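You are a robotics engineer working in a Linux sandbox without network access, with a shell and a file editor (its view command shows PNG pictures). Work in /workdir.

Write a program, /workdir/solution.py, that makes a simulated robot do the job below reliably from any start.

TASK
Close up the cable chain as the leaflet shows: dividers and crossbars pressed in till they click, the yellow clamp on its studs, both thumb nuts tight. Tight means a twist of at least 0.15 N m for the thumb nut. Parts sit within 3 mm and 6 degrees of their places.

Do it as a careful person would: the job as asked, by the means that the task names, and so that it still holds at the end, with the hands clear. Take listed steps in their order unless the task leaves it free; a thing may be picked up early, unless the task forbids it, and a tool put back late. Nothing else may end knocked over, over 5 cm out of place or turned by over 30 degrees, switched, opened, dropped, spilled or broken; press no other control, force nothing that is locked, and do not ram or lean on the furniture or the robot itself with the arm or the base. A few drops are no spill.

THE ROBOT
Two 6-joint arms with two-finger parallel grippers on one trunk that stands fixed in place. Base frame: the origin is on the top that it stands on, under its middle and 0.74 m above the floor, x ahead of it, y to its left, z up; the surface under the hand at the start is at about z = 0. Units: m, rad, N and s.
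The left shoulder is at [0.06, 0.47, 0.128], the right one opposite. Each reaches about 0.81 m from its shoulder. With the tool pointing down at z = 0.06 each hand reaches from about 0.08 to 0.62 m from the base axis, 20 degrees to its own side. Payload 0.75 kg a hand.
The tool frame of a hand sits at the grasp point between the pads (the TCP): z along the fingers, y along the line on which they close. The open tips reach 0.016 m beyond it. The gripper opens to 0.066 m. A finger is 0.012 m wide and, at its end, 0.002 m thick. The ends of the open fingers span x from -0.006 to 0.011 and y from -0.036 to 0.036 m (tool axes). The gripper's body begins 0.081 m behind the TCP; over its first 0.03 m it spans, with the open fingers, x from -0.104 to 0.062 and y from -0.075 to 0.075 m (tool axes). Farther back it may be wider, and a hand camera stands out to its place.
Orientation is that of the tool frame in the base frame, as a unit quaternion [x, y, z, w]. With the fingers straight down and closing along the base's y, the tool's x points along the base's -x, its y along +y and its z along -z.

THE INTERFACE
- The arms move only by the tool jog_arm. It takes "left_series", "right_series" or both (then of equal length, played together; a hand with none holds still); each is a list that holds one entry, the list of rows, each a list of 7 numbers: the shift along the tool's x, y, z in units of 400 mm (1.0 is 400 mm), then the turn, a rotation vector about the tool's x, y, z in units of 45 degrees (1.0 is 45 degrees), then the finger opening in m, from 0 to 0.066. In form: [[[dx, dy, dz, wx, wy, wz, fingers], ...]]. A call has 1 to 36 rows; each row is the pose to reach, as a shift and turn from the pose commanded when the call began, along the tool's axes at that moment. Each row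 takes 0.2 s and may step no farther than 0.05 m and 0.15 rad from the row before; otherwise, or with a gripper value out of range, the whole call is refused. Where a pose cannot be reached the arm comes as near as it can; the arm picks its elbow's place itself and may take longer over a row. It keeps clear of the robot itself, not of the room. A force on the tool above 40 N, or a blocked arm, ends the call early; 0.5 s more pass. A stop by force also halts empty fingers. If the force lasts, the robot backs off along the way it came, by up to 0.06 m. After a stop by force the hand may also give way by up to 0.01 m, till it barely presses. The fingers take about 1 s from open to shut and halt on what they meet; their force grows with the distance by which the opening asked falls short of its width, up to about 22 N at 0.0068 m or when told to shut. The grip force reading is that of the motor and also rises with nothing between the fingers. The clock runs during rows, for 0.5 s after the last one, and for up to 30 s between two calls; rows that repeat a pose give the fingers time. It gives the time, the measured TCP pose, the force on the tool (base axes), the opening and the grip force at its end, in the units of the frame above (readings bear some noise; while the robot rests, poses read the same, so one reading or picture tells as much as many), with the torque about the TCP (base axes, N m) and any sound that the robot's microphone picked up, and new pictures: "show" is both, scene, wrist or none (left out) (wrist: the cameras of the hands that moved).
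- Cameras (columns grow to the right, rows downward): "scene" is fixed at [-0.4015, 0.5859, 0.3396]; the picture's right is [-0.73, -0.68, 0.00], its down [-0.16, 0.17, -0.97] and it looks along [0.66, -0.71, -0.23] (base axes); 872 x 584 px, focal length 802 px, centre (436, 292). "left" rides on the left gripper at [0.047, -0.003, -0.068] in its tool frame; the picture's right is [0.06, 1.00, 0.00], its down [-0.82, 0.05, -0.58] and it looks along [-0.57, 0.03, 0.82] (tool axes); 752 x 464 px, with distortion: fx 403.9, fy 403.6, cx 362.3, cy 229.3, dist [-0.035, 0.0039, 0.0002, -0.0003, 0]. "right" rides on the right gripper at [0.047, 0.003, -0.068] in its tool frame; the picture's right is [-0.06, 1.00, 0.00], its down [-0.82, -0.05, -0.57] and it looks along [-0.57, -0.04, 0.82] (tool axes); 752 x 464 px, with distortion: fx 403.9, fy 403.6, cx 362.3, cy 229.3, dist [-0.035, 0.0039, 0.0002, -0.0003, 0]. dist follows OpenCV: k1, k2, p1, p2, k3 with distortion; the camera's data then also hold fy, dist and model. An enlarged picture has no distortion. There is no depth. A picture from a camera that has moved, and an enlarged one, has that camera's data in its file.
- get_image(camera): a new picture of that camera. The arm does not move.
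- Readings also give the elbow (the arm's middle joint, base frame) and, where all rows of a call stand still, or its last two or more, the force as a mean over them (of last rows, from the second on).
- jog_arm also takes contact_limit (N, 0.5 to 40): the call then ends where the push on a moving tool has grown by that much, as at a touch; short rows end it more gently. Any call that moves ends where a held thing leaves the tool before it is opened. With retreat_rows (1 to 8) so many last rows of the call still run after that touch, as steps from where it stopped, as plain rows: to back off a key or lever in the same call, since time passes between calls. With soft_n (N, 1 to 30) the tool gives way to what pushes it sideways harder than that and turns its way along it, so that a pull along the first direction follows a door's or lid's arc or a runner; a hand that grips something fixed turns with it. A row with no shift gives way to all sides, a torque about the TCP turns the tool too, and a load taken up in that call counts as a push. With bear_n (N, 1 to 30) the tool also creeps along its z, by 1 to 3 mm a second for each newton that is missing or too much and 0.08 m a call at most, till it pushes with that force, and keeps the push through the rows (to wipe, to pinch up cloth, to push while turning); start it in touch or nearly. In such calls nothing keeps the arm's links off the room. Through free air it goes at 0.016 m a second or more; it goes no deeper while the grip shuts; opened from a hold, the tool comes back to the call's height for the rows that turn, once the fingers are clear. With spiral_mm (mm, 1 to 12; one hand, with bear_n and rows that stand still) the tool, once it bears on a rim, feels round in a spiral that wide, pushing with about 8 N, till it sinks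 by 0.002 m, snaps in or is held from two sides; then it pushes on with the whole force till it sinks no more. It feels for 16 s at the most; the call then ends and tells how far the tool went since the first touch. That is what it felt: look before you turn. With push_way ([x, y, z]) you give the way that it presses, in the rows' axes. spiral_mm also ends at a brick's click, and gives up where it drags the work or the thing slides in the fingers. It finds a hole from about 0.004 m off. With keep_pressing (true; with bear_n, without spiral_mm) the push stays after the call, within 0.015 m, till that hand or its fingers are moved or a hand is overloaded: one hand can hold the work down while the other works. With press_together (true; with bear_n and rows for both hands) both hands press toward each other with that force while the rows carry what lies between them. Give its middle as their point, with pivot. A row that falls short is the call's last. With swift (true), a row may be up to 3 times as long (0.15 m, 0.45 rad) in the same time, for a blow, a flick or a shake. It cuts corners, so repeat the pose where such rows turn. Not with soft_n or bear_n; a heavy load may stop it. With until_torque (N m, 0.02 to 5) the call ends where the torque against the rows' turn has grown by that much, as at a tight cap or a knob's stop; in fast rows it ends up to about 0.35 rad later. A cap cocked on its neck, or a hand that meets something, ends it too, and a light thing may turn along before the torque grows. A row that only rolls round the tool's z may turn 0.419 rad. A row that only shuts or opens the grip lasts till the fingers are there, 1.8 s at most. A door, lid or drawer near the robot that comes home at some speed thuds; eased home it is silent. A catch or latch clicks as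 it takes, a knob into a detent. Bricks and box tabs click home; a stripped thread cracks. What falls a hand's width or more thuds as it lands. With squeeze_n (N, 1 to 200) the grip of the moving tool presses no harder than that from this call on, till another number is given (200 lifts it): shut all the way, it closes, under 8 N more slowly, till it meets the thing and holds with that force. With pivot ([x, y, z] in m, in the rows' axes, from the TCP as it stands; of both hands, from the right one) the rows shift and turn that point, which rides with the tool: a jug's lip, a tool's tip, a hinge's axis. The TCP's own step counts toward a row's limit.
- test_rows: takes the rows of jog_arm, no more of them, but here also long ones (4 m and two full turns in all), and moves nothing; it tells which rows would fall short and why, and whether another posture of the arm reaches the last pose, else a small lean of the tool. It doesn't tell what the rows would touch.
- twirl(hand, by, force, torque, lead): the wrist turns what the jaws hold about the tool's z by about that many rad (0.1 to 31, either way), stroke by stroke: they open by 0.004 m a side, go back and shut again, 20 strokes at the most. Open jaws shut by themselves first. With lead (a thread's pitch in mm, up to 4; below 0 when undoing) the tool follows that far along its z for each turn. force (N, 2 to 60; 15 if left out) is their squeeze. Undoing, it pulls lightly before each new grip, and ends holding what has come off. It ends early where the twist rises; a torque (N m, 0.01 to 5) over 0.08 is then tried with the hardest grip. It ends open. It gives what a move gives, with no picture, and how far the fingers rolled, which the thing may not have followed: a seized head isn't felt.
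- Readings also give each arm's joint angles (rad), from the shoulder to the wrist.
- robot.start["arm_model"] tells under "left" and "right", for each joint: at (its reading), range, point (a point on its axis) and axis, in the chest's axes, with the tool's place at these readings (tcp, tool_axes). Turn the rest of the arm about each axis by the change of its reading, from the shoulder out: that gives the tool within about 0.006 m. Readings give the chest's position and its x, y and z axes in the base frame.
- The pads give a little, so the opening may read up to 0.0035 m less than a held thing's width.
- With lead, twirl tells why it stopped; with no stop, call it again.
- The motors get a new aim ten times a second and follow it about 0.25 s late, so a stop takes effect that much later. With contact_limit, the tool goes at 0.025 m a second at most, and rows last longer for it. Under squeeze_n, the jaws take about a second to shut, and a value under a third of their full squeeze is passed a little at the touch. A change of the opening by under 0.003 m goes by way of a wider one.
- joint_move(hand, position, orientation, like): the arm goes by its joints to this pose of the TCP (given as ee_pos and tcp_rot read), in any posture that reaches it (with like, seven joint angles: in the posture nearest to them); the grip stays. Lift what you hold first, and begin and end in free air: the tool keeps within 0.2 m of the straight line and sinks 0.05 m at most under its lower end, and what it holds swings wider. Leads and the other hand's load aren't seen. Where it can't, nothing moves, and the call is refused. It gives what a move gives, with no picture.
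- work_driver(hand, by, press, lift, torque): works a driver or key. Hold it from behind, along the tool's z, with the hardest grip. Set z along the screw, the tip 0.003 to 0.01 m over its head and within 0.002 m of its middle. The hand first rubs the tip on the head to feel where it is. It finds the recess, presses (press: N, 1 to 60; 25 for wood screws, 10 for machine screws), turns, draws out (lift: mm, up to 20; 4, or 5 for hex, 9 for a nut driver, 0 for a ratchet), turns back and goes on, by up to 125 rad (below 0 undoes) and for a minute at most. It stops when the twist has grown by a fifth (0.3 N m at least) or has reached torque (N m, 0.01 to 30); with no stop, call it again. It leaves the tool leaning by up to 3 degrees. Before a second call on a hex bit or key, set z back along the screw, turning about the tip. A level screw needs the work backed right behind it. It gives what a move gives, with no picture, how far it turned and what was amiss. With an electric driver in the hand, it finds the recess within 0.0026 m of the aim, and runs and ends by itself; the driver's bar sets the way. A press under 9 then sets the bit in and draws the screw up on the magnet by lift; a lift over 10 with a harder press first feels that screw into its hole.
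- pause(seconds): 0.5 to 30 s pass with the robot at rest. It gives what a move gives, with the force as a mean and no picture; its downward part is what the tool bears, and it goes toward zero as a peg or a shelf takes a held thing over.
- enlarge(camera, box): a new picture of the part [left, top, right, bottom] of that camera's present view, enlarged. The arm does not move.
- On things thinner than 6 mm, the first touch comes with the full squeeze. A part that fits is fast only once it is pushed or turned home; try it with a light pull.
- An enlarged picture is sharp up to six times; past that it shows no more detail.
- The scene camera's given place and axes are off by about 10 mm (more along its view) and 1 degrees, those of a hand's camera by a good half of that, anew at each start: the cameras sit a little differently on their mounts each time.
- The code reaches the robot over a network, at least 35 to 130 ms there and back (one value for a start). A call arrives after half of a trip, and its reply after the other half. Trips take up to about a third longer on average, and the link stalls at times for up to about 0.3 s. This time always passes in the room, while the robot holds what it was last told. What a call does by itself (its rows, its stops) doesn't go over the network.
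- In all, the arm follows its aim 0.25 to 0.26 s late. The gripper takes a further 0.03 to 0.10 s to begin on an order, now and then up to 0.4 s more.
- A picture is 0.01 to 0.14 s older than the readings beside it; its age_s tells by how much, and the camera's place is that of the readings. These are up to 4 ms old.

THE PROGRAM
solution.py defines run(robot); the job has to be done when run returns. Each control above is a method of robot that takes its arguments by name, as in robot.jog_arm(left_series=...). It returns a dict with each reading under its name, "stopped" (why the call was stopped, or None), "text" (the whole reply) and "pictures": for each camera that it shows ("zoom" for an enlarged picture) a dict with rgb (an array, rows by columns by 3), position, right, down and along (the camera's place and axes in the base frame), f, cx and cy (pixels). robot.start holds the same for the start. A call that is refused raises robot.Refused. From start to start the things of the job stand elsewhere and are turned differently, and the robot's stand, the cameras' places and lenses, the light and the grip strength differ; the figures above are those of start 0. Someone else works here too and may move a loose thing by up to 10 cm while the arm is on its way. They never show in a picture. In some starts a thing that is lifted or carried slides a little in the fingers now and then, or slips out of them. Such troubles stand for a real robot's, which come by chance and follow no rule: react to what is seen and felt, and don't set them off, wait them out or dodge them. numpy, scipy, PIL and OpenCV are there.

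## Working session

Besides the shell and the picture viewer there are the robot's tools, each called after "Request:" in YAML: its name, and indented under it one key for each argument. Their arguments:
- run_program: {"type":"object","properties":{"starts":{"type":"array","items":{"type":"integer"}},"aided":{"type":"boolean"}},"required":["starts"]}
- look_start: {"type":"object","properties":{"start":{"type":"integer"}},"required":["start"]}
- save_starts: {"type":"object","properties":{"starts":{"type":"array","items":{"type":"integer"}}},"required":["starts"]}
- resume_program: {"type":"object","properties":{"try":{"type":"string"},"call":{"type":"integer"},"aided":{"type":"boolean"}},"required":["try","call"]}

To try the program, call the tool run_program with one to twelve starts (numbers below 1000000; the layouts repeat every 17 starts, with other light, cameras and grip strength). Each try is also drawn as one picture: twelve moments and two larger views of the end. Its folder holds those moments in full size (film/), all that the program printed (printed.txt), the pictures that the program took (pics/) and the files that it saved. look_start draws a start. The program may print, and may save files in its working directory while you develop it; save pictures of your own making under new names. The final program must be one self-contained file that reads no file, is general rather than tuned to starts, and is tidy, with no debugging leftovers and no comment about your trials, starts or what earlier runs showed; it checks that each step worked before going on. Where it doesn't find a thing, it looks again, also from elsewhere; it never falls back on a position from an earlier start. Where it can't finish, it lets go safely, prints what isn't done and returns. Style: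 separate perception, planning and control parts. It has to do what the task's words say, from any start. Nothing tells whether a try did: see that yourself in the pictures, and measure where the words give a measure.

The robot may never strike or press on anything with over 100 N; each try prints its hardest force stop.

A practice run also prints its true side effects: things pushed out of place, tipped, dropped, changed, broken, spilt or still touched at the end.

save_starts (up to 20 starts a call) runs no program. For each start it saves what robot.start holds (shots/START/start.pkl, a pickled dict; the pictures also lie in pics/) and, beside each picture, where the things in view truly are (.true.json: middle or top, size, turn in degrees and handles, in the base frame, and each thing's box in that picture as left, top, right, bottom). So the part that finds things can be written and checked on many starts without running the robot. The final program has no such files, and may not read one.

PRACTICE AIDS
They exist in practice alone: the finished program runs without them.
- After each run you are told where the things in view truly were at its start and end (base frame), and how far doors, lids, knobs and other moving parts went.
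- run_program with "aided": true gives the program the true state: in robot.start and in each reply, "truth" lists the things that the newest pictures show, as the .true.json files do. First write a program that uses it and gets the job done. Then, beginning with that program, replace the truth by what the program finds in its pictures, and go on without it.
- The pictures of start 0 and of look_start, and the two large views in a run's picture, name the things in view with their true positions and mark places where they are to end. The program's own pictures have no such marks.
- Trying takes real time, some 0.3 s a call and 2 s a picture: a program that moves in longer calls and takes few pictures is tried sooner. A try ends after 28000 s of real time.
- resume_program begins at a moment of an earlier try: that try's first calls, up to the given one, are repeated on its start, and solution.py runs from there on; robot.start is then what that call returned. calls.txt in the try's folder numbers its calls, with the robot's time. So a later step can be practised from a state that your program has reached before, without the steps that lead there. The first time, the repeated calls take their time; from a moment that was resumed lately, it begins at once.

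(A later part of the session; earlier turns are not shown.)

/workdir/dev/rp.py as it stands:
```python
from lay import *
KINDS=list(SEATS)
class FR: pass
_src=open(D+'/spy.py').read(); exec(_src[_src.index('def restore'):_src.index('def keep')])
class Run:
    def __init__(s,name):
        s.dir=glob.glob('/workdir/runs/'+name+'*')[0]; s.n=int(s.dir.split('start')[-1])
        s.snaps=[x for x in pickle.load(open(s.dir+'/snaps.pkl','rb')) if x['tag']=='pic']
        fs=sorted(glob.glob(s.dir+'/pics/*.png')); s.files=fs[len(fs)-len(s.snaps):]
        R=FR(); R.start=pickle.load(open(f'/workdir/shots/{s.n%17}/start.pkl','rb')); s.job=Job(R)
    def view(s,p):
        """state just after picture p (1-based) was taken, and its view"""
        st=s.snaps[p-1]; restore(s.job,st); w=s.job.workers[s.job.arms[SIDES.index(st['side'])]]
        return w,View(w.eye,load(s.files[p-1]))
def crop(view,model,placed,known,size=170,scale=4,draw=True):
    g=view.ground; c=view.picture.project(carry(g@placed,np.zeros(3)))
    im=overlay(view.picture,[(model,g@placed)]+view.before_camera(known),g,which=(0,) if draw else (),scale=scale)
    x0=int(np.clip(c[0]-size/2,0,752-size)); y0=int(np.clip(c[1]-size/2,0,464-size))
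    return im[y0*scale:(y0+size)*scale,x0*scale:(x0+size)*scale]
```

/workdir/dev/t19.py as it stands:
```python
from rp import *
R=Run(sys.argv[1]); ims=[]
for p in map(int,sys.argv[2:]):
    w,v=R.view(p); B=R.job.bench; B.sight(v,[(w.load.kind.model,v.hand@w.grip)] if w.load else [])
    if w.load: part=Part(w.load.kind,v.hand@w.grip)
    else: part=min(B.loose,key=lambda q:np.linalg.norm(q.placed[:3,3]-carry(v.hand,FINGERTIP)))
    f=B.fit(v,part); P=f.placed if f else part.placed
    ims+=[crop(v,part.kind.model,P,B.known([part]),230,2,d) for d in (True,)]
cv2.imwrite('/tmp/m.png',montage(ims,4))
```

View /workdir/start0/pics/000_scene.png

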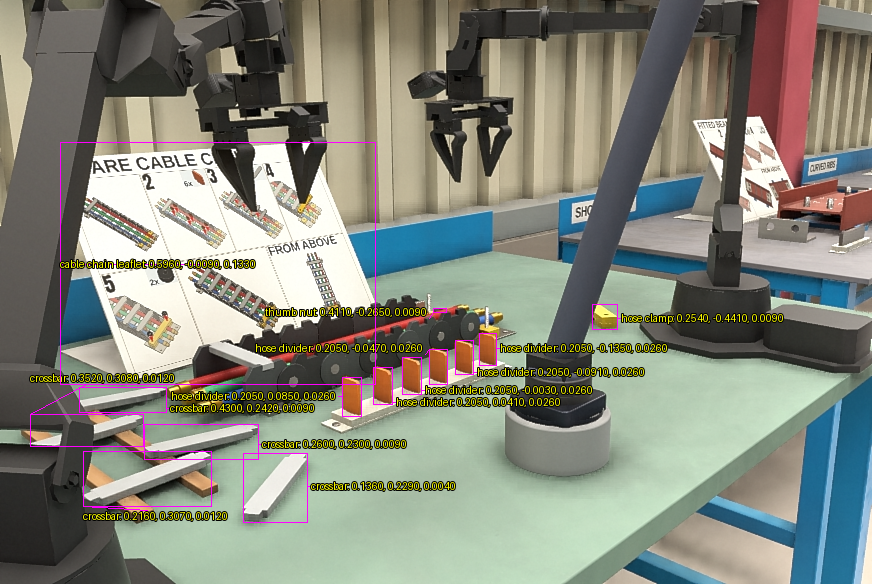

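```bash
cd /workdir/dev && cat lay.py lib.py base.py t21.py t22.py t23.py t18.py; python3 lay.py
```

```text
from lib import *
KN={'hose clamp':CLAMPS,'hose divider':DIVIDERS,'crossbar':CROSSBARS,'thumb nut':NUTS}
def alltruth(n):
    T={}
    for f in glob.glob(f'/workdir/shots/{n}/pics/*.true.json'):
        for t in json.load(open(f))['things']: T[t['name'],tuple(t['centre'])]=t
    return list(T.values())
def layout(n):
    truth=alltruth(n%17)
    d=np.array([t['centre'] for t in truth if 'divider' in t['name']]); W=shift(d[0,0]+.15,d[:,1].mean())
    return W,truth
if __name__=='__main__':
  for n in range(17):
    W,truth=layout(n); s='%d (%d,%d) '%(n,*(W[:2,3]*1000).round())
    for x in truth:
        if 'divider' in x['name']: continue
        P=inverse(W)@shift(*x['centre'])@turn(z=x['yaw'])
        if 'leaf' in x['name']: P=P@turn(z=90)@shift(x=-.0965)
        s+=' %s(%d,%d,%d|%d%s)'%({'hose clamp':'C','crossbar':'B','thumb nut':'N'}.get(x['name'],'L'),*(P[:3,3]*1000).round(),round(heading(P)),'' if not x['tilt'] else ' t%d'%x['tilt'])
    print(s)
import glob, json, pickle, os, sys, time
D=os.path.dirname(os.path.abspath(__file__))
for f in sorted(glob.glob(D+'/src/*.py')):
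    exec(compile(open(f).read(),f,'exec'))
exec(open(D+'/geo.py').read())
from montage import montage
np.set_printoptions(precision=2,suppress=True,linewidth=220)
def load(f):
    d=json.load(open(f.replace('.png','.json'))); d['rgb']=cv2.imread(f)[:,:,::-1]; p=Picture(d); p.name=f; return p
def overlay(pic,things,ground,which=(0,),scale=2,reach=3):
    im=cv2.resize(np.clip(pic.rgb[:,:,::-1],0,255).astype(np.uint8),None,fx=scale,fy=scale,interpolation=cv2.INTER_CUBIC)
    for w in which:
        o=Outline(pic,things,ground,w,spacing=4)
        if not len(o.points): continue
        px=pic.project(carry(things[w][1],o.points)); fo,we=o.match(pic,things[w][1],reach)
        for p,f,wt in zip(px,fo,we):
            e=np.linalg.norm(p-f); c=(0,0,255) if wt==0 else (0,255,0) if e<1 else (0,255,255)
            cv2.circle(im,tuple(int(round(x*16)) for x in (p+0.5)*scale-0.5),int(16*max(1,scale*0.6)),c,-1,cv2.LINE_AA,4)
    return im
def render(pic,things,ground,step=2):
    u,v=np.meshgrid(np.arange(0,pic.width,step),np.arange(0,pic.height,step))
    h=Hits(pic.rays(np.stack([u,v],-1).reshape(-1,2)),things,ground)
    return (np.exp(h.expected())-12).reshape(u.shape+(3,))[:,:,::-1].clip(0,255).astype(np.uint8)
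def tw(t): v=twist_of(t); return np.r_[v[:3]*1000,np.degrees(v[3:])]
import numpy as np, pickle
from scipy.spatial.transform import Rotation as Rot
np.set_printoptions(precision=4, suppress=True, linewidth=200)
def down(yaw=0.0, pitch=0.0):
    R0=np.diag([-1.,1.,-1.])
    return Rot.from_euler('z',yaw,degrees=True).as_matrix()@R0@Rot.from_euler('y',pitch,degrees=True).as_matrix()
class Bot:
    def __init__(s,robot):
        s.r=robot; s.last=robot.start; s.gap={'left':0.066,'right':0.066}; s.log=[]; s.n=0
    def call(s,name,**kw):
        r=getattr(s.r,name)(**kw); s.n+=1
        if 'left_ee_pos' in r or 'right_ee_pos' in r: s.last={**s.last,**r}
        s.log.append((s.n,name,kw,{k:v for k,v in r.items() if k!='pictures'}))
        return r
    def save(s): pickle.dump(s.log,open('log.pkl','wb'))
    def pose(s,h): return np.array(s.last[h+'_ee_pos']),Rot.from_quat(s.last[h+'_tcp_rot']).as_matrix()
    def rel(s,h,dp,rv=(0,0,0),gap=None,step=0.03,hold=0,**kw):
        if gap is not None: s.gap[h]=gap
        dp=np.array(dp,float); rv=np.array(rv,float)
        n=int(max(1,np.ceil(np.linalg.norm(dp)/step),np.ceil(np.linalg.norm(rv)/0.14)))
        rows=[list(dp*k/n/0.4)+list(rv*k/n/(np.pi/4))+[s.gap[h]] for k in list(range(1,n+1))+[n]*hold]
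        return s.call('jog_arm',**{h+'_series':[[[float(x) for x in r] for r in rows]]},**kw)
    def to(s,h,p,R,**kw):
        p0,R0=s.pose(h)
        return s.rel(h,R0.T@(np.array(p)-p0),Rot.from_matrix(R0.T@R).as_rotvec(),**kw)
    def err(s,h,p,R):
        p0,R0=s.pose(h); return (p0-np.array(p))*1000, np.degrees(Rot.from_matrix(R0@R.T).as_rotvec())
from rp import *
# benchmark: station sights, rack / seated dividers, held dividers
S=[];E=[];H=[]; t=time.time()
for name in ('032_start120','032_start121','032_start125'):
    R=Run(name); B=R.job.bench; last=None
    for p in range(13,45):
        w,v=R.view(p); oth=[(w.load.kind.model,v.hand@w.grip)] if w.load else []
        f=B._fit_station(v,oth); S.append((f.support,f.count)); B.sight(v,oth)
        if w.load:
            if last is None: last=w.grip
            w.grip=last
            try:
                w.look=lambda: v; w.check_grip(); H.append(tw(inverse(last)@w.grip)[[0,2,4]])
            except Mishap: H.append([99]*3)
            continue
        last=None
        if not B.loose: continue
        tip=carry(v.hand,FINGERTIP); part=min(B.loose,key=lambda q:np.linalg.norm(q.placed[:3,3]-tip))
        seat=min(RACK_SEATS+SEATS[DIVIDERS],key=lambda s:np.linalg.norm((s-part.placed)[:3,3]))
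        if part.kind is not DIVIDERS or np.linalg.norm(tip[:2]-seat[:2,3])>.05: continue
        f=B.fit(v,part)
        if f is None: E.append([99]*6+[0]); continue
        e=min((tw(inverse(seat@t)@f.placed) for t in turns_of(DIVIDERS)),key=lambda e:abs(e[5])+abs(e[3])+abs(e[4])); E.append([*e,f.support])
S,E,H=map(np.array,(S,E,H)); q=lambda A:np.percentile(np.abs(A),[50,90,100],axis=0)
print('station support pct',np.percentile(S[:,0],[0,10,50,90]),'count',np.median(S[:,1]),'t %.0f'%(time.time()-t))
print('standing',len(E),'fail',(E[:,0]==99).sum(),'support',np.percentile(E[:,6],[0,10,50]),'\n',q(E[E[:,0]<99,:6]))
print('held',len(H),'fail',(H[:,0]==99).sum(),'\n',q(H[H[:,0]<99]))
if len(sys.argv)>1:
    print(H.round(1).T); print(E[(np.abs(E[:,:6])>[1,1,1.5,2,2,2]).any(1)].round(1))
from rp import *
ims=[]
for name,p in (('032_start121',34),('032_start125',29),('032_start125',209)):
    R=Run(name); w,v=R.view(p); B=R.job.bench
    print(name,p,'hand',tw(v.hand@DOWN),v.joints)
    for reaches in ((12,5,3),(30,16,8,4,3)):
        f=B._fit_station(v,[],reaches=reaches); print(round(f.support,2),f.count,tw(inverse(f.placed)@v.hand@DOWN),np.sqrt(np.diag(f.doubt))*([1000]*3+[57]*3))
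    g=v.ground
    ims.append(overlay(v.picture,[(STATION,g)]+v.before_camera(B.known()[1:]),g,scale=1))
    ims.append(overlay(v.picture,[(STATION,g@f.placed)]+v.before_camera(B.known()[1:]),g@f.placed,scale=1))
print(tw(B.leaflet))
cv2.imwrite('/tmp/m.png',montage(ims,2))
from rp import *
np.set_printoptions(precision=0,suppress=True,linewidth=220)
R=Run('032_start125')
for p in list(range(13,45,3))+list(range(180,210)):
    st=R.snaps[p-1]; a=st['arms'][SIDES.index(st['side'])]
    print(p,st['call'],st['side'][0],'q',np.round(a['joints'],2).tolist(),'lag',(a['command']-a['joints'])*1000,'neutral',a['neutral']*1000)
from lay import *
class FR: pass
def setup(n):
    W,truth=layout(n); st=pickle.load(open(f'/workdir/shots/{n%17}/start.pkl','rb')); R=FR(); R.start=st
    cal=Calibration({h:Kinematics(st['arm_model'][h],st['chest position']) for h in SIDES}); cal.first_guess=W
    arms=[Arm(R,h,cal) for h in SIDES]; B=Bench(cal)
    for x in truth:
        P=inverse(W)@shift(*x['centre'])@turn(z=x['yaw'])
        if 'leaf' in x['name']: B.leaflet=P@turn(z=90)@shift(x=-.0965); B.leaflet[2,3]=0
        else: B.loose.append(Part(KN[x['name']],P))
    return B,arms,Planner(B,arms)
def lean(H): return round(np.degrees(np.arcsin(H[2,0])))
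if __name__=='__main__':
  for n in map(int,sys.argv[1:]):
    B,arms,P=setup(n); s='%d '%n; t=time.time()
    for kind,seats in SEATS.items():
        s+='\n   '+kind.name[:4]
        for seat in seats:
            for _ in range(3):
                parts=[p for p in B.loose if p.kind is kind]
                plan=P.delivery(parts,seat) if parts else None
                if not plan: s+=' NONE'; break
                H=plan.goal@inverse(plan.grip)
                s+=' %s%s[%.1f l%d m%d %d>%d]'%(plan.arm.side[0],'' if plan.final else '~',plan.cost,lean(H),round(plan.margin*1000),heading(plan.grasp@DOWN),heading(H@DOWN))
                plan.part.placed=plan.goal
                if plan.final: B.loose.remove(plan.part); B.fitted.append(plan.part); break
            if kind is NUTS:
                a,h,st=P.strokes(seat[:3,3]+[0,0,.002]); s+=' (%s %d %d)'%(a.side[0],heading(h@DOWN),np.degrees(st))
    print(s,'t %.1f'%(time.time()-t))
0 (355,-25)  C(-101,-416,9|-126) B(-219,254,4|34) B(-139,332,12|2) B(-95,255,9|-2 t5) B(-3,333,12|-1) B(75,267,9|2 t6) N(98,-15,8|101) N(56,-240,9|-167) L(145,11,133|3)
1 (355,25)  C(-256,-307,9|-81) B(-216,312,4|14) B(-107,333,12|0) B(-55,327,12|1) B(112,283,4|-27) B(37,330,12|-2) N(27,-323,8|81) N(-85,-294,8|-156) L(107,-69,133|0)
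2 (305,-25)  C(-203,-256,9|-128) B(-220,287,4|25) B(-107,333,12|0) B(-55,327,12|1) B(-3,333,12|-1) B(119,361,4|1) N(3,-345,8|-35) N(-92,-99,8|-129) L(125,-3,133|2)
3 (405,25)  C(-17,-401,9|-56) B(-230,294,4|-36) B(-107,333,12|0) B(-65,330,12|2) B(-3,333,12|-1) B(136,287,4|9) N(-243,-102,8|117) L(106,-46,133|-2)
4 (355,25)  C(72,-84,9|0) B(-229,318,4|11) B(-96,331,12|0) B(-49,331,12|-2) B(-3,333,12|-1) B(121,315,4|-10) N(-63,-318,8|-153) N(-237,-64,8|-16) L(139,-49,133|0)
5 (405,-25)  C(-173,-224,9|117) B(-188,238,4|27) B(-102,327,12|0) B(-55,327,12|1) B(-1,331,12|3) B(79,266,9|1 t7) N(-289,50,8|146) N(-308,-213,8|-167) L(113,-63,133|-6)
6 (405,25)  C(-167,-273,9|5) B(-239,316,4|33) B(-116,332,12|3) B(-55,327,12|1) B(-3,329,12|-2) B(125,298,4|-17) N(-109,38,8|-90) N(-91,-152,8|20) L(97,-11,133|6)
7 (355,-25)  C(-185,-318,9|172) B(-270,313,4|6) B(-189,277,10|-22 t7) B(-55,327,12|1) B(-6,327,12|-2) B(150,332,4|-8) N(54,-342,8|-16) N(-150,-195,8|9)
8 (405,125)  C(-285,-306,9|62) B(-253,194,4|23) B(-176,267,9|-10 t6) B(-56,329,12|2) B(113,232,4|0) B(93,368,4|22) N(82,-35,8|-88) N(14,-362,8|-150) L(142,-25,133|0)
9 (405,75)  C(-175,-263,9|-16) B(-255,230,4|15) B(-168,268,10|-4 t6) B(-55,327,12|1) B(-15,327,12|1) B(108,284,4|-13) N(-8,-305,8|-55) N(-2,-423,8|15) L(104,-113,133|6)
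10 (305,-75)  C(-90,-262,9|-164) B(-244,324,4|-12) B(-107,333,12|0) B(-48,329,12|2) B(-4,331,12|-4) B(175,297,4|-4) N(75,-16,8|-8) N(30,-310,8|-176) L(140,9,133|-1)
11 (405,-25)  C(78,-381,9|159) B(-253,316,4|-37) B(-107,333,12|0) B(-45,333,12|1) B(-3,333,12|-1) B(145,339,4|7) N(-74,-300,8|-158) N(-75,-381,8|131) L(134,-29,133|2)
12 (305,25)  C(-86,-418,9|39) B(-263,230,4|2) B(-122,328,12|-2) B(-55,330,12|0) B(-3,333,12|-1) B(169,299,4|-11) N(135,-433,8|-75) N(-234,-71,8|128) L(106,-127,133|-5)
13 (355,25)  C(-1,-346,9|-51) B(-180,253,8|22 t23) B(-107,333,12|0) B(-69,329,12|0) B(-3,333,12|-1) B(175,194,4|-4) N(-94,-281,8|166) N(-283,-112,8|166) L(139,-98,133|1)
14 (405,-75)  C(-270,-190,9|-175) B(-187,248,4|27) B(-107,333,12|0) B(-55,327,12|1) B(-3,333,12|-1) B(134,278,4|14) N(-31,-389,8|135) N(-227,-49,8|106)
15 (405,25)  C(-195,-283,9|-75) B(-161,256,9|10 t5) B(-107,333,12|0) B(-55,327,12|1) B(-3,333,12|-1) B(171,291,4|-12) N(-86,-29,8|50) N(51,-381,8|102) L(119,-7,133|-1)
16 (305,75)  C(141,-374,9|-160) B(-233,243,4|24) B(-107,333,12|0) B(-63,328,12|1) B(-3,333,12|-1) B(118,292,4|-13) N(65,-310,8|99) N(89,-102,8|-125) L(149,-68,133|1)
```

```bash
cd /workdir/runs && ls | tail -20; head -120 032_start120/trace.txt | cut -c1-200; df -h /workdir | tail -1
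```

```text
029_start106
029_start107
029_start108
029_start109
029_start110
030_start111
030_start112
030_start113
030_start114
030_start115
030_start116
030_start117
030_start118
031_start120
031_start121
031_start125
031_start128
032_start120
032_start121
032_start125
[14 28s p6]     sight 0.86 1339 [ 4.6  9.5 -0.2]
[14 28s p6]     sight 0.78 493 [3.5 2.  0.2]
[14 28s p6]     sight 0.85 839 [-1.   0.   0.1]
[14 28s p6]     sight 0.80 330 [ 1.4 -0.5 -0.8]
[14 28s p6]     sight 0.85 587 [-0.1  0.  -0.4]
[27 62s p12]     sight 0.87 1259 [ 0.4 -1.   1.9]
[27 62s p12]     sight 0.81 765 [-1.6 -0.1  0.2]
[27 62s p12]     sight 0.84 538 [-0.1 -0.7 -0.4]
[27 62s p12]     sight 0.83 461 [-0.4 -0.4 -0.1]
[27 62s p12]     sight 0.87 341 [ 0.5  0.4 -0.3]
[27 62s p12]     sight 0.98 162 [-2.2  0.9 -0.4]
[27 62s p12] survey [359.8  22.8  -0.2   0.   -0.1  -0.1] [0, 0, 0, 0] leaflet [110. -70.   0.   0.   0.   0.] 
    crossbar [ 36.8 330.3  12.    1.5   1.4  -1.9] 
    crossbar [-107.2  333.2   11.    -0.3   -1.9    0.2] 
    crossbar [-55.  327.5  11.5  -0.1  -0.7   1.1] 
    crossbar [111.7 283.9   4.    1.1   2.1 -27. ] 
    crossbar [-217.2  312.     1.9    0.9   -1.3   14.2] 
    clamp [-255.2 -306.5   11.5    0.5    0.2  -80.9] 
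    thumb nut [  26.5 -324.6    7.2   -0.2    0.1   -8.2] 
    thumb nut [ -84.7 -294.3    7.8    0.6   -2.2   -2. ]
[27 62s p12] ===== divider [17. 90. 23.]
[27 62s p12]  approach left cost 0.2 margin 6 final True part [-150.   110.5   26.3] yaw -1>-90 lean 0
[29 74s p13]     sight 0.70 305 [ 0.  -0.5  0.4]
[29 74s p13]     fit divider 0.72 59 at [-150.   110.    26.1] change [ 0.  -0.5 -0.2 -0.3 -0.2  0.3]
[31 76s p14]     sight 0.73 316 [ 0.2 -0.1 -0. ]
[31 76s p14]     fit divider 0.88 58 at [-149.4  110.    25. ] change [ 0.6 -0.  -1.1  0.3  0.7  0.2]
[34 80s p14]  picked gap 2.7 [ 1.   0.  -1.1  0.   0.1  0. ]
[36 85s p15]     sight 0.80 581 [ 0.3 -0.2 -0.1]
[36 85s p15]     fit divider 0.63 61 at [16.9 90.9 52.2] change [-0.6  0.1  1.8  0.2 -3.1  0.6]
[38 86s p16]     sight 0.80 516 [0.1 0.  0.3]
[38 86s p16]     fit divider 0.67 58 at [15.7 89.8 33.7] change [ 0.4 -0.   0.1 -0.   2.   0. ]
[40 89s p16]     aim 2 calls [-0.5  0.2 -0. ]
[41 90s p16]     sink 7.7 0N load [ 0.1 -0.8  3.2  2.2  1.3  0.1] F [-6.7  9.2  0.4]
[42 91s p16]    ! None heard: snap
[42 91s p16]     sink 1.2 2N load [ 0.2 -0.8  0.7  2.3  1.5  0. ] F [-4.5  6.9  2.6]
[42 91s p16]   release
[43 91s p16]    ! None heard: pop
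[44 92s p16]   inspect
[46 94s p17]     sight 0.81 672 [0.  0.1 0.3]
[46 94s p17]     fit divider 0.55 35 at [17.  88.7 23.9] change [ 0.6 -0.2  0.3  1.5  3.6 -0.3]
[46 94s p17]  MISHAP the divider is not in its place
[46 94s p17]  RECOVER
[49 98s p17] ===== divider [17. 90. 23.]
[49 98s p17]  approach left cost 0.0 margin 6 final True part [17.  88.7 23.9] yaw -90>-90 lean 0
[51 99s p18]     sight 0.81 774 [-0.1  0.1 -0.2]
[51 99s p18]     fit divider 0.98 53 at [17.2 90.  24.4] change [-1.4  0.1  0.4  0.1 -5.8 -0.9]
[53 100s p19]     sight 0.81 704 [-0.  -0.2 -0.3]
[53 100s p19]     fit divider 0.90 84 at [17.3 90.1 24.4] change [-0.   0.1  0.   0.1 -0.2  0.2]
[56 105s p19]  picked gap 2.7 [ 0.7  0.  -0.5  0.   0.1  0. ]
[58 107s p20]     sight 0.82 594 [0.1 0.2 0.1]
[58 107s p20]     fit divider 0.66 57 at [17.6 90.5 53.4] change [-0.3  0.2 -0.6  0.9 10.4 -0.6]
[60 109s p21]     sight 0.79 556 [-0.1  0.1  0.1]
[60 109s p21]     fit divider 0.82 72 at [17.4 89.6 37.3] change [  0.3  -0.    1.2  -0.4 -10.4   0.7]
[61 110s p21]     aim 1 calls [-0.1 -0.3  0.1]
[62 111s p21]     sink 10.3 0N load [ 0.2  3.6  4.1 -9.6  1.4  0.6] F [-1.   0.4  3.7]
[63 112s p21]     sink 2.1 2N load [ 0.1  3.2  1.8 -9.5  1.5  0.6] F [-0.9  0.4  3.5]
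[64 113s p21]     sink 1.0 4N load [ 0.2  3.1  1.5 -9.6  1.5  0.6] F [-2.1  2.1  6.5]
[65 114s p21]     sink 1.0 8N load [ 0.1  3.1  1.4 -9.7  1.6  0.6] F [ 0.1 -0.2 11.7]
[66 115s p21]     sink 1.0 12N load [ 0.2  3.   1.3 -9.7  1.6  0.6] F [ 5.2 -3.8 19.5]
[67 116s p21]     sink 1.0 16N load [ 0.1  3.1  1.2 -9.8  1.7  0.7] F [ 5.7 -5.1 20.1]
[68 117s p21]     sink 1.0 20N load [ 0.1  3.1  1.2 -9.9  1.8  0.8] F [ 5.5 -4.4 23.2]
[69 118s p21]     sink 1.0 25N load [  0.    2.9   0.9 -10.3   2.    1. ] F [ 4.6 -4.1 25.3]
[69 118s p21]   release
[71 120s p21]   inspect
[73 122s p22]     sight 0.81 718 [-0.2 -0.2  0.2]
[73 122s p22]     fit divider 0.55 57 at [16.6 92.4 25. ] change [ 0.7 -0.5  0.9  0.2  0.8 -4.2]
[73 122s p22]  MISHAP the divider is not in its place
[73 122s p22]  RECOVER
[76 125s p22] ===== divider [17. 90. 23.]
[76 125s p22]  approach left cost 0.0 margin 6 final True part [16.6 92.4 25. ] yaw -93>-90 lean 0
[78 126s p23]     sight 0.79 798 [ 0.3 -0.1 -0.2]
[78 126s p23]     fit divider 0.72 55 at [16.8 91.3 25. ] change [ 1.1  0.3 -0.2  1.4  4.4  2. ]
[80 128s p24]     sight 0.82 794 [-0.1  0.3 -0.1]
[80 128s p24]     fit divider 0.85 64 at [16.8 90.3 24.6] change [ 0.9  0.  -0.5  0.1  4.9  0.5]
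[83 132s p24]  picked gap 2.7 [-0.3  0.  -0.5  0.  -0.   0. ]
[85 134s p25]     sight 0.84 613 [-0.1 -0.3 -0. ]
[85 134s p25]     fit divider 0.56 33 at [15.8 89.5 53.2] change [ 1.  -0.  -2.5  0.2  3.3 -0.4]
[87 135s p26]     sight 0.78 532 [-0.1 -0.   0.2]
[87 135s p26]     fit divider 0.89 51 at [16.8 91.7 37.3] change [-1.3  0.   2.  -0.5 -3.3 -0.5]
[95 143s p26]     aim 8 calls [ 0.7  0.1 -0.1]
[96 144s p26]     sink 10.6 0N load [-0.5  1.2  4.6 -2.6  0.6 -0.6] F [-3.4  3.6  2.2]
[97 145s p26]     sink 2.6 2N load [-0.2  1.1  1.4 -2.5  0.7 -0.6] F [ 1.  -1.7  3.6]
[98 146s p26]    ! None heard: snap
[98 146s p26]     sink 1.0 4N load [-0.2  0.4  0.3 -2.5  0.6 -0.7] F [ 0.3 -0.4  5.9]
[98 146s p26]   release
[100 148s p26]   inspect
[102 150s p27]     sight 0.82 729 [0.  0.2 0.2]
[102 150s p27]     fit divider 1.00 65 at [17.  90.1 23.5] change [0.4 0.2 0.2 0.6 2.3 0.6]
[102 150s p27] ===== divider [-17.  90.  23.]
[102 150s p27]  approach left cost 0.2 margin 6 final True part [-149.5   65.    25.9] yaw -0>-90 lean 0
[104 154s p28]     sight 0.69 327 [0.  0.3 0.3]
[104 154s p28]     fit divider 0.91 49 at [-149.9   66.    26.1] change [-0.4  0.9  0.3  0.8 -0.  -0.4]
[106 156s p29]     sight 0.70 349 [ 0.1 -0.  -0.2]
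[106 156s p29]     fit divider 0.59 60 at [-149.8   66.    25.8] change [ 0.1  0.1 -0.4  0.5  0.5  0.3]
[109 160s p29]  picked gap 2.7 [ 1.3  0.  -1.7  0.   0.1  0. ]
[111 165s p30]     sight 0.85 630 [-0.   0.1 -0.1]
[111 165s p30]     fit divider 0.57 37 at [-16.8  88.1  54.5] change [ 0.4 -0.   0.1  0.2 -0.1 -0.2]
[113 166s p31]     sight 0.82 570 [ 0.2  0.1 -0.1]
[113 166s p31]     fit divider 0.71 65 at [-16.3  89.2  35. ] change [-0.3  0.1  1.   0.1 -0.3  0.5]
[113 166s p31]     aim 0 calls [-0.   0.1  0.1]
[114 168s p31]     sink 8.0 0N load [-0.   0.3  5.6  0.4  0.5  0.6] F [-4.   4.3  3.1]
[115 168s p31]     sink 3.0 2N load [-0.1  0.   3.8  0.5  0.5  0.5] F [ 0.3 -1.8  3.6]
[116 169s p31]     sink 1.0 4N load [-0.3  0.3  1.1  0.6  0.7  0.5] F [-0.5  1.6  2.9]
[117 170s p31]    ! None heard: snap
[117 170s p31]     sink 1.0 8N load [ 0.1 -0.  -0.3  0.4  0.8  0.6] F [ 1.4 -0.4  7.6]
[117 170s p31]   release
[119 172s p31]   inspect
[121 174s p32]     sight 0.83 796 [-0.1  0.   0.1]
[121 174s p32]     fit divider 0.95 75 at [-16.9  90.   23.6] change [-0.1 -0.   0.9  0.9 -0.7 -0.4]
[121 174s p32] ===== divider [ 17. -30.  23.]
[122 177s p32]  approach right cost 0.2 margin 6 final True part [-149.8  -21.4   25.9] yaw -1>90 lean 0
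[124 181s p33]     sight 0.71 412 [-0.8  0.8  0.1]
[124 181s p33]     fit divider 0.96 53 at [-149.7  -22.1   25.7] change [ 0.  -0.7 -0.1 -1.3 -0.4  0.1]
[126 182s p34]     sight 0.65 403 [0.1 0.  0.4]
[126 182s p34]     fit divider 0.86 78 at [-149.7  -22.    25.4] change [ 0.1  0.1 -0.3  0.1  0.7  0.6]
[129 187s p34]  picked gap 2.7 [ 0.9  0.  -3.3  0.   0.1  0. ]
[131 191s p35]     sight 0.87 621 [ 0.1 -0.  -0.7]
[131 191s p35]     fit divider 0.70 40 at [ 16.9 -27.1  61.9] change [-0.4  0.   0.8 -0.3 -4.8 -0.6]
[133 193s p36]     sight 0.85 553 [0.1 0.  0.5]
[133 193s p36]     fit divider 0.76 61 at [ 15.1 -27.3  31.5] change [ 1.7 -0.3  0.1 -0.4  2.6  0.4]
/dev/vda        252G  2.3G   79G   3% /
```

```bash
cd /workdir/dev && python3 t21.py x; sed -n 1,200p geo.py | head -90
```

```text
station support pct [0.57 0.7  0.81 0.87] count 597.5 t 27
standing 54 fail 1 support [0.   0.66 0.8 ] 
 [[ 0.12  0.06  0.46  0.2   0.14  0.31]
 [ 1.66  0.3   1.76  0.38  6.08  0.74]
 [ 2.99  0.62  4.21  1.52 10.66  1.12]]
held 42 fail 0 
 [[ 0.16  1.41  0.47]
 [ 1.59  2.83  2.63]
 [ 3.02  4.22 13.09]]
[[-0.2 -0.2  0.2  0.3 -0.3  0.  -0.1 -0.   0.2  1.4  0.4 -0.   0.1 -0.  -0.  -0.1 -0.   0.3  0.4  0.3 -0.1  0.   0.2  0.2  0.  -1.6 -1.5 -0.1 -0.   0.1  0.1 -1.5  0.  -3.  -3.  -0.1  0.  -0.2 -2.5 -1.9 -0.5 -0.4]
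 [ 1.6  1.6  0.6  0.3 -0.1 -1.   1.5  1.4  2.  -1.6  1.6  1.7  1.5  1.7  1.6  0.8  0.8  0.2  0.   0.2  0.3  0.1  0.2  0.   0.7  3.   2.7  0.8  0.8  1.4  1.4 -2.8 -4.2  3.6  3.7  1.7  1.5  1.7 -1.3 -2.1  1.   0.9]
 [-1.  -1.  -0.1 -0.   0.1  0.2 -0.3 -0.5 -0.4  0.2 -0.4 -0.7 -0.7 -0.7 -0.7  1.4  1.3  0.5  0.4  0.4  0.2  0.   0.9  0.8  0.7 13.  13.1 -0.1 -0.3 -0.3 -0.3  1.2 -0.4  2.6  2.6 -0.   0.  -0.1  6.9  6.2 -0.8 -0.8]]
[[ -0.1   0.3   1.8   0.2  -0.2  -0.9   0.9]
 [ -0.1   0.3   1.6   0.3  -0.1  -0.8   0.9]
 [  0.1  -0.4   1.6  -0.6 -10.7  -0.6   0.6]
 [ -1.9  -0.1   2.4   0.1  -7.5  -0.7   0.7]
 [ -1.9  -0.1   2.3   0.1  -6.6  -0.6   0.7]
 [  3.   -0.2  -0.6   0.4   0.3  -0.1   0.8]
 [  0.6   0.   -1.7  -0.3   1.5   0.2   0.7]
 [  2.8   0.1  -0.5   0.3   0.3  -0.3   0.8]
 [  1.3  -0.6   1.   -0.    6.4  -0.3   0.6]
 [  1.4   0.5  -0.8   0.2   0.2   0.3   0.8]
 [ 99.   99.   99.   99.   99.   99.    0. ]
 [  1.   -0.1  -0.7  -0.2  -1.   -0.3   0.7]
 [  1.3   0.2  -1.1   0.2  -1.3   0.1   0.7]
 [  1.7  -0.4   2.7  -1.5  -8.8  -0.3   0.7]
 [  2.3  -0.2   3.9  -0.8  -8.   -0.9   0.7]
 [  1.1  -0.1   4.2  -0.9  -4.9  -1.1   0.7]]
G=dict(pitch=60, inner=50, outer=57, top=54, notch=7.5, notchz=48, toothw=18.5, shoulder=42.5, chamf=1.0,
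       disc_r=21, disc_x=60, disc_z=27, pin_r=6.3, pin_x=61, floor_w=29.5, floor_z=10, floor_lo=2, slot_x=16.8, slot_w=5.1, slot_l=15.2,
       hose_x=33.4, hose_z=20, hose_r=8, hose_a=198, hose_b=-250.5, b1_r=8.8, b1_l=13, b2_r=6.2, b2_l=24,
       stud_x=58, stud_y=-214.5, stud_top=50, stud_r=3, yb_x=71.5, yb_w=23, yb_z=19, pl_x=75, pl_a=-181, pl_b=-262, pl_z=3,
       tab_x=74, tab_w=28, tab_z=3, br_a=-180, br_b=-198, br_z=43, br_i=51, br_o=56,
       cb_w=22, cb_l=49, cb_t=14, cb_top=54, cb_lo=46, 
       rack_x=-150, rack_w=33, rack_l=125, rack_z=12, rack_L=138, rack_b=3, dv_w=13, dv_t=2, dv_top=48, dv_c=3, dv_p=44)
def station(g, dividers=True):
    from types import SimpleNamespace as NS
    g=NS(**g); S=[]
    for k in range(6):
        y=(2.5-k)*g.pitch; h=g.pitch/2-0.2
        tn=g.toothw+(h-g.toothw)*(g.top-g.notchz)/(g.top-g.shoulder)
        for s in (-1,1):
            S.append(prism('plate',[(y-g.toothw,0),(y+g.toothw,0),(y+h,g.top-g.shoulder),(y+h,g.shoulder),(y+tn,g.notchz),(y-tn,g.notchz),(y-h,g.shoulder),(y-h,g.top-g.shoulder)],0,s*g.inner,s*g.outer))
            for t in (-1,1):
                S.append(prism('plate',[(y+t*g.notch,g.notchz),(y+t*tn,g.notchz),(y+t*g.toothw,g.top),(y+t*(g.notch+g.chamf),g.top),(y+t*g.notch,g.top-g.chamf)],0,s*g.inner,s*g.outer))
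            S.append(rod('plate',(y-g.pitch/2,g.disc_z),g.disc_r,0,s*g.outer,s*g.disc_x))
            S.append(rod('pin',(y-g.pitch/2,g.disc_z),g.pin_r,0,s*g.disc_x,s*g.pin_x,12))
            if k%2: S.append(box('hole',around(s*g.slot_x,g.slot_w),around(y,g.slot_l),(g.floor_z-1,g.floor_z+0.01)))
        S.append(box('floor',(-g.inner,g.inner),around(y,g.floor_w),(g.floor_lo,g.floor_z)))
    for m,x in (('blue',-g.hose_x),('green',0),('red',g.hose_x)):
        S.append(rod(m,(x,g.hose_z),g.hose_r,1,g.hose_b,g.hose_a))
        for y,s in ((g.hose_a,1),(g.hose_b,-1)):
            S.append(rod('brass',(x,g.hose_z),g.b1_r,1,y,y+s*g.b1_l))
            S.append(rod('brass',(x,g.hose_z),g.b2_r,1,y+s*g.b1_l,y+s*g.b2_l))
    S.append(box('yellow',(-g.yb_x,g.yb_x),around(g.stud_y,g.yb_w),(g.pl_z,g.yb_z)))
    S.append(box('steel',(-g.pl_x,g.pl_x),(g.pl_b,g.pl_a),(0,g.pl_z)))
    for s in (-1,1):
        S.append(rod('stud',(s*g.stud_x,g.stud_y),g.stud_r,2,g.yb_z,g.stud_top,12))
        S.append(box('steel',(s*g.outer,s*g.tab_x),around(2.5*g.pitch,g.tab_w),(0,g.tab_z)))
        S.append(box('steel',(s*g.br_i,s*g.br_o),(g.br_b,g.br_a),(g.pl_z,g.br_z)))
        S.append(box('grey',(s*g.cb_l,s*g.outer),around(2.5*g.pitch,g.cb_t),(g.notchz,g.cb_top)))
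    S.append(box('grey',(-g.cb_l,g.cb_l),around(2.5*g.pitch,g.cb_w),(g.cb_lo,g.cb_top)))
    S.append(box('rack',around(g.rack_x,g.rack_w),(-g.rack_l,g.rack_l),(g.rack_b,g.rack_z)))
    S.append(box('rack',around(g.rack_x,g.rack_w),(-g.rack_L,g.rack_L),(0,g.rack_b)))
    S.append(box('shade',(-g.inner,g.inner),(g.pl_a,165),(-1,0.05)))
    if dividers:
      for k in range(6):
        y=(2.5-k)*g.dv_p; x=g.rack_x
        S.append(prism('orange',[(x-g.dv_w,g.rack_z),(x+g.dv_w,g.rack_z),(x+g.dv_w,g.dv_top-g.dv_c),(x+g.dv_w-g.dv_c,g.dv_top),(x-g.dv_w+g.dv_c,g.dv_top),(x-g.dv_w,g.dv_top-g.dv_c)],1,y-g.dv_t,y+g.dv_t))
    return Model(S)

def fingers(gap):
    S=[]; h=gap/2
    for s in (-1,1):
        tip=np.array([(-2.55,h,16),(7.55,h,16),(7.55,h+1.5,16),(-2.55,h+1.5,16)])*[1,s,1]
        root=np.array([(-22.9,h+5.66,-40),(18.3,h+5.66,-40),(18.3,h+27.1,-40),(-22.9,h+27.1,-40)])*[1,s,1]
        S.append(Solid('finger',tip,root))
        S.append(box('unknown',(-30,22),(s*(h+5),s*(h+60)),(-47,-37)))
    return Model(S)
def nominal(h):
    s=1 if h=='left' else -1
    ax=np.column_stack([[0.06*s,0.9982,0],[-0.8165,0.049*s,-0.575],[-0.574,0.0345*s,0.818]])
    return pose((0.047,-0.003*s,-0.0676),Rotation.from_matrix(ax).as_rotvec())
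def mount(p,h,gap=66):
    g=inverse(nominal(h)); best=None; M=fingers(gap)
    for d in [(0,0,0),(6,0,0),(-6,0,0),(0,6,0),(0,-6,0),(0,0,8),(0,0,-8)]:
        r=fit_edges(p,M,g,[.008]*3+[.003]*3,ground=g@shift(0,0,.2)@turn(180,0,0),reaches=(30,12,5,3),start=shift(*np.array(d)*MM)@g,spacing=3)
        if best is None or r.count>best.count: best=r
    return best.placed
```

```bash
cd /workdir/dev && python3 t19.py 032_start120 13 14 15 16 17 20 21 22
```

```text
(no output)
```

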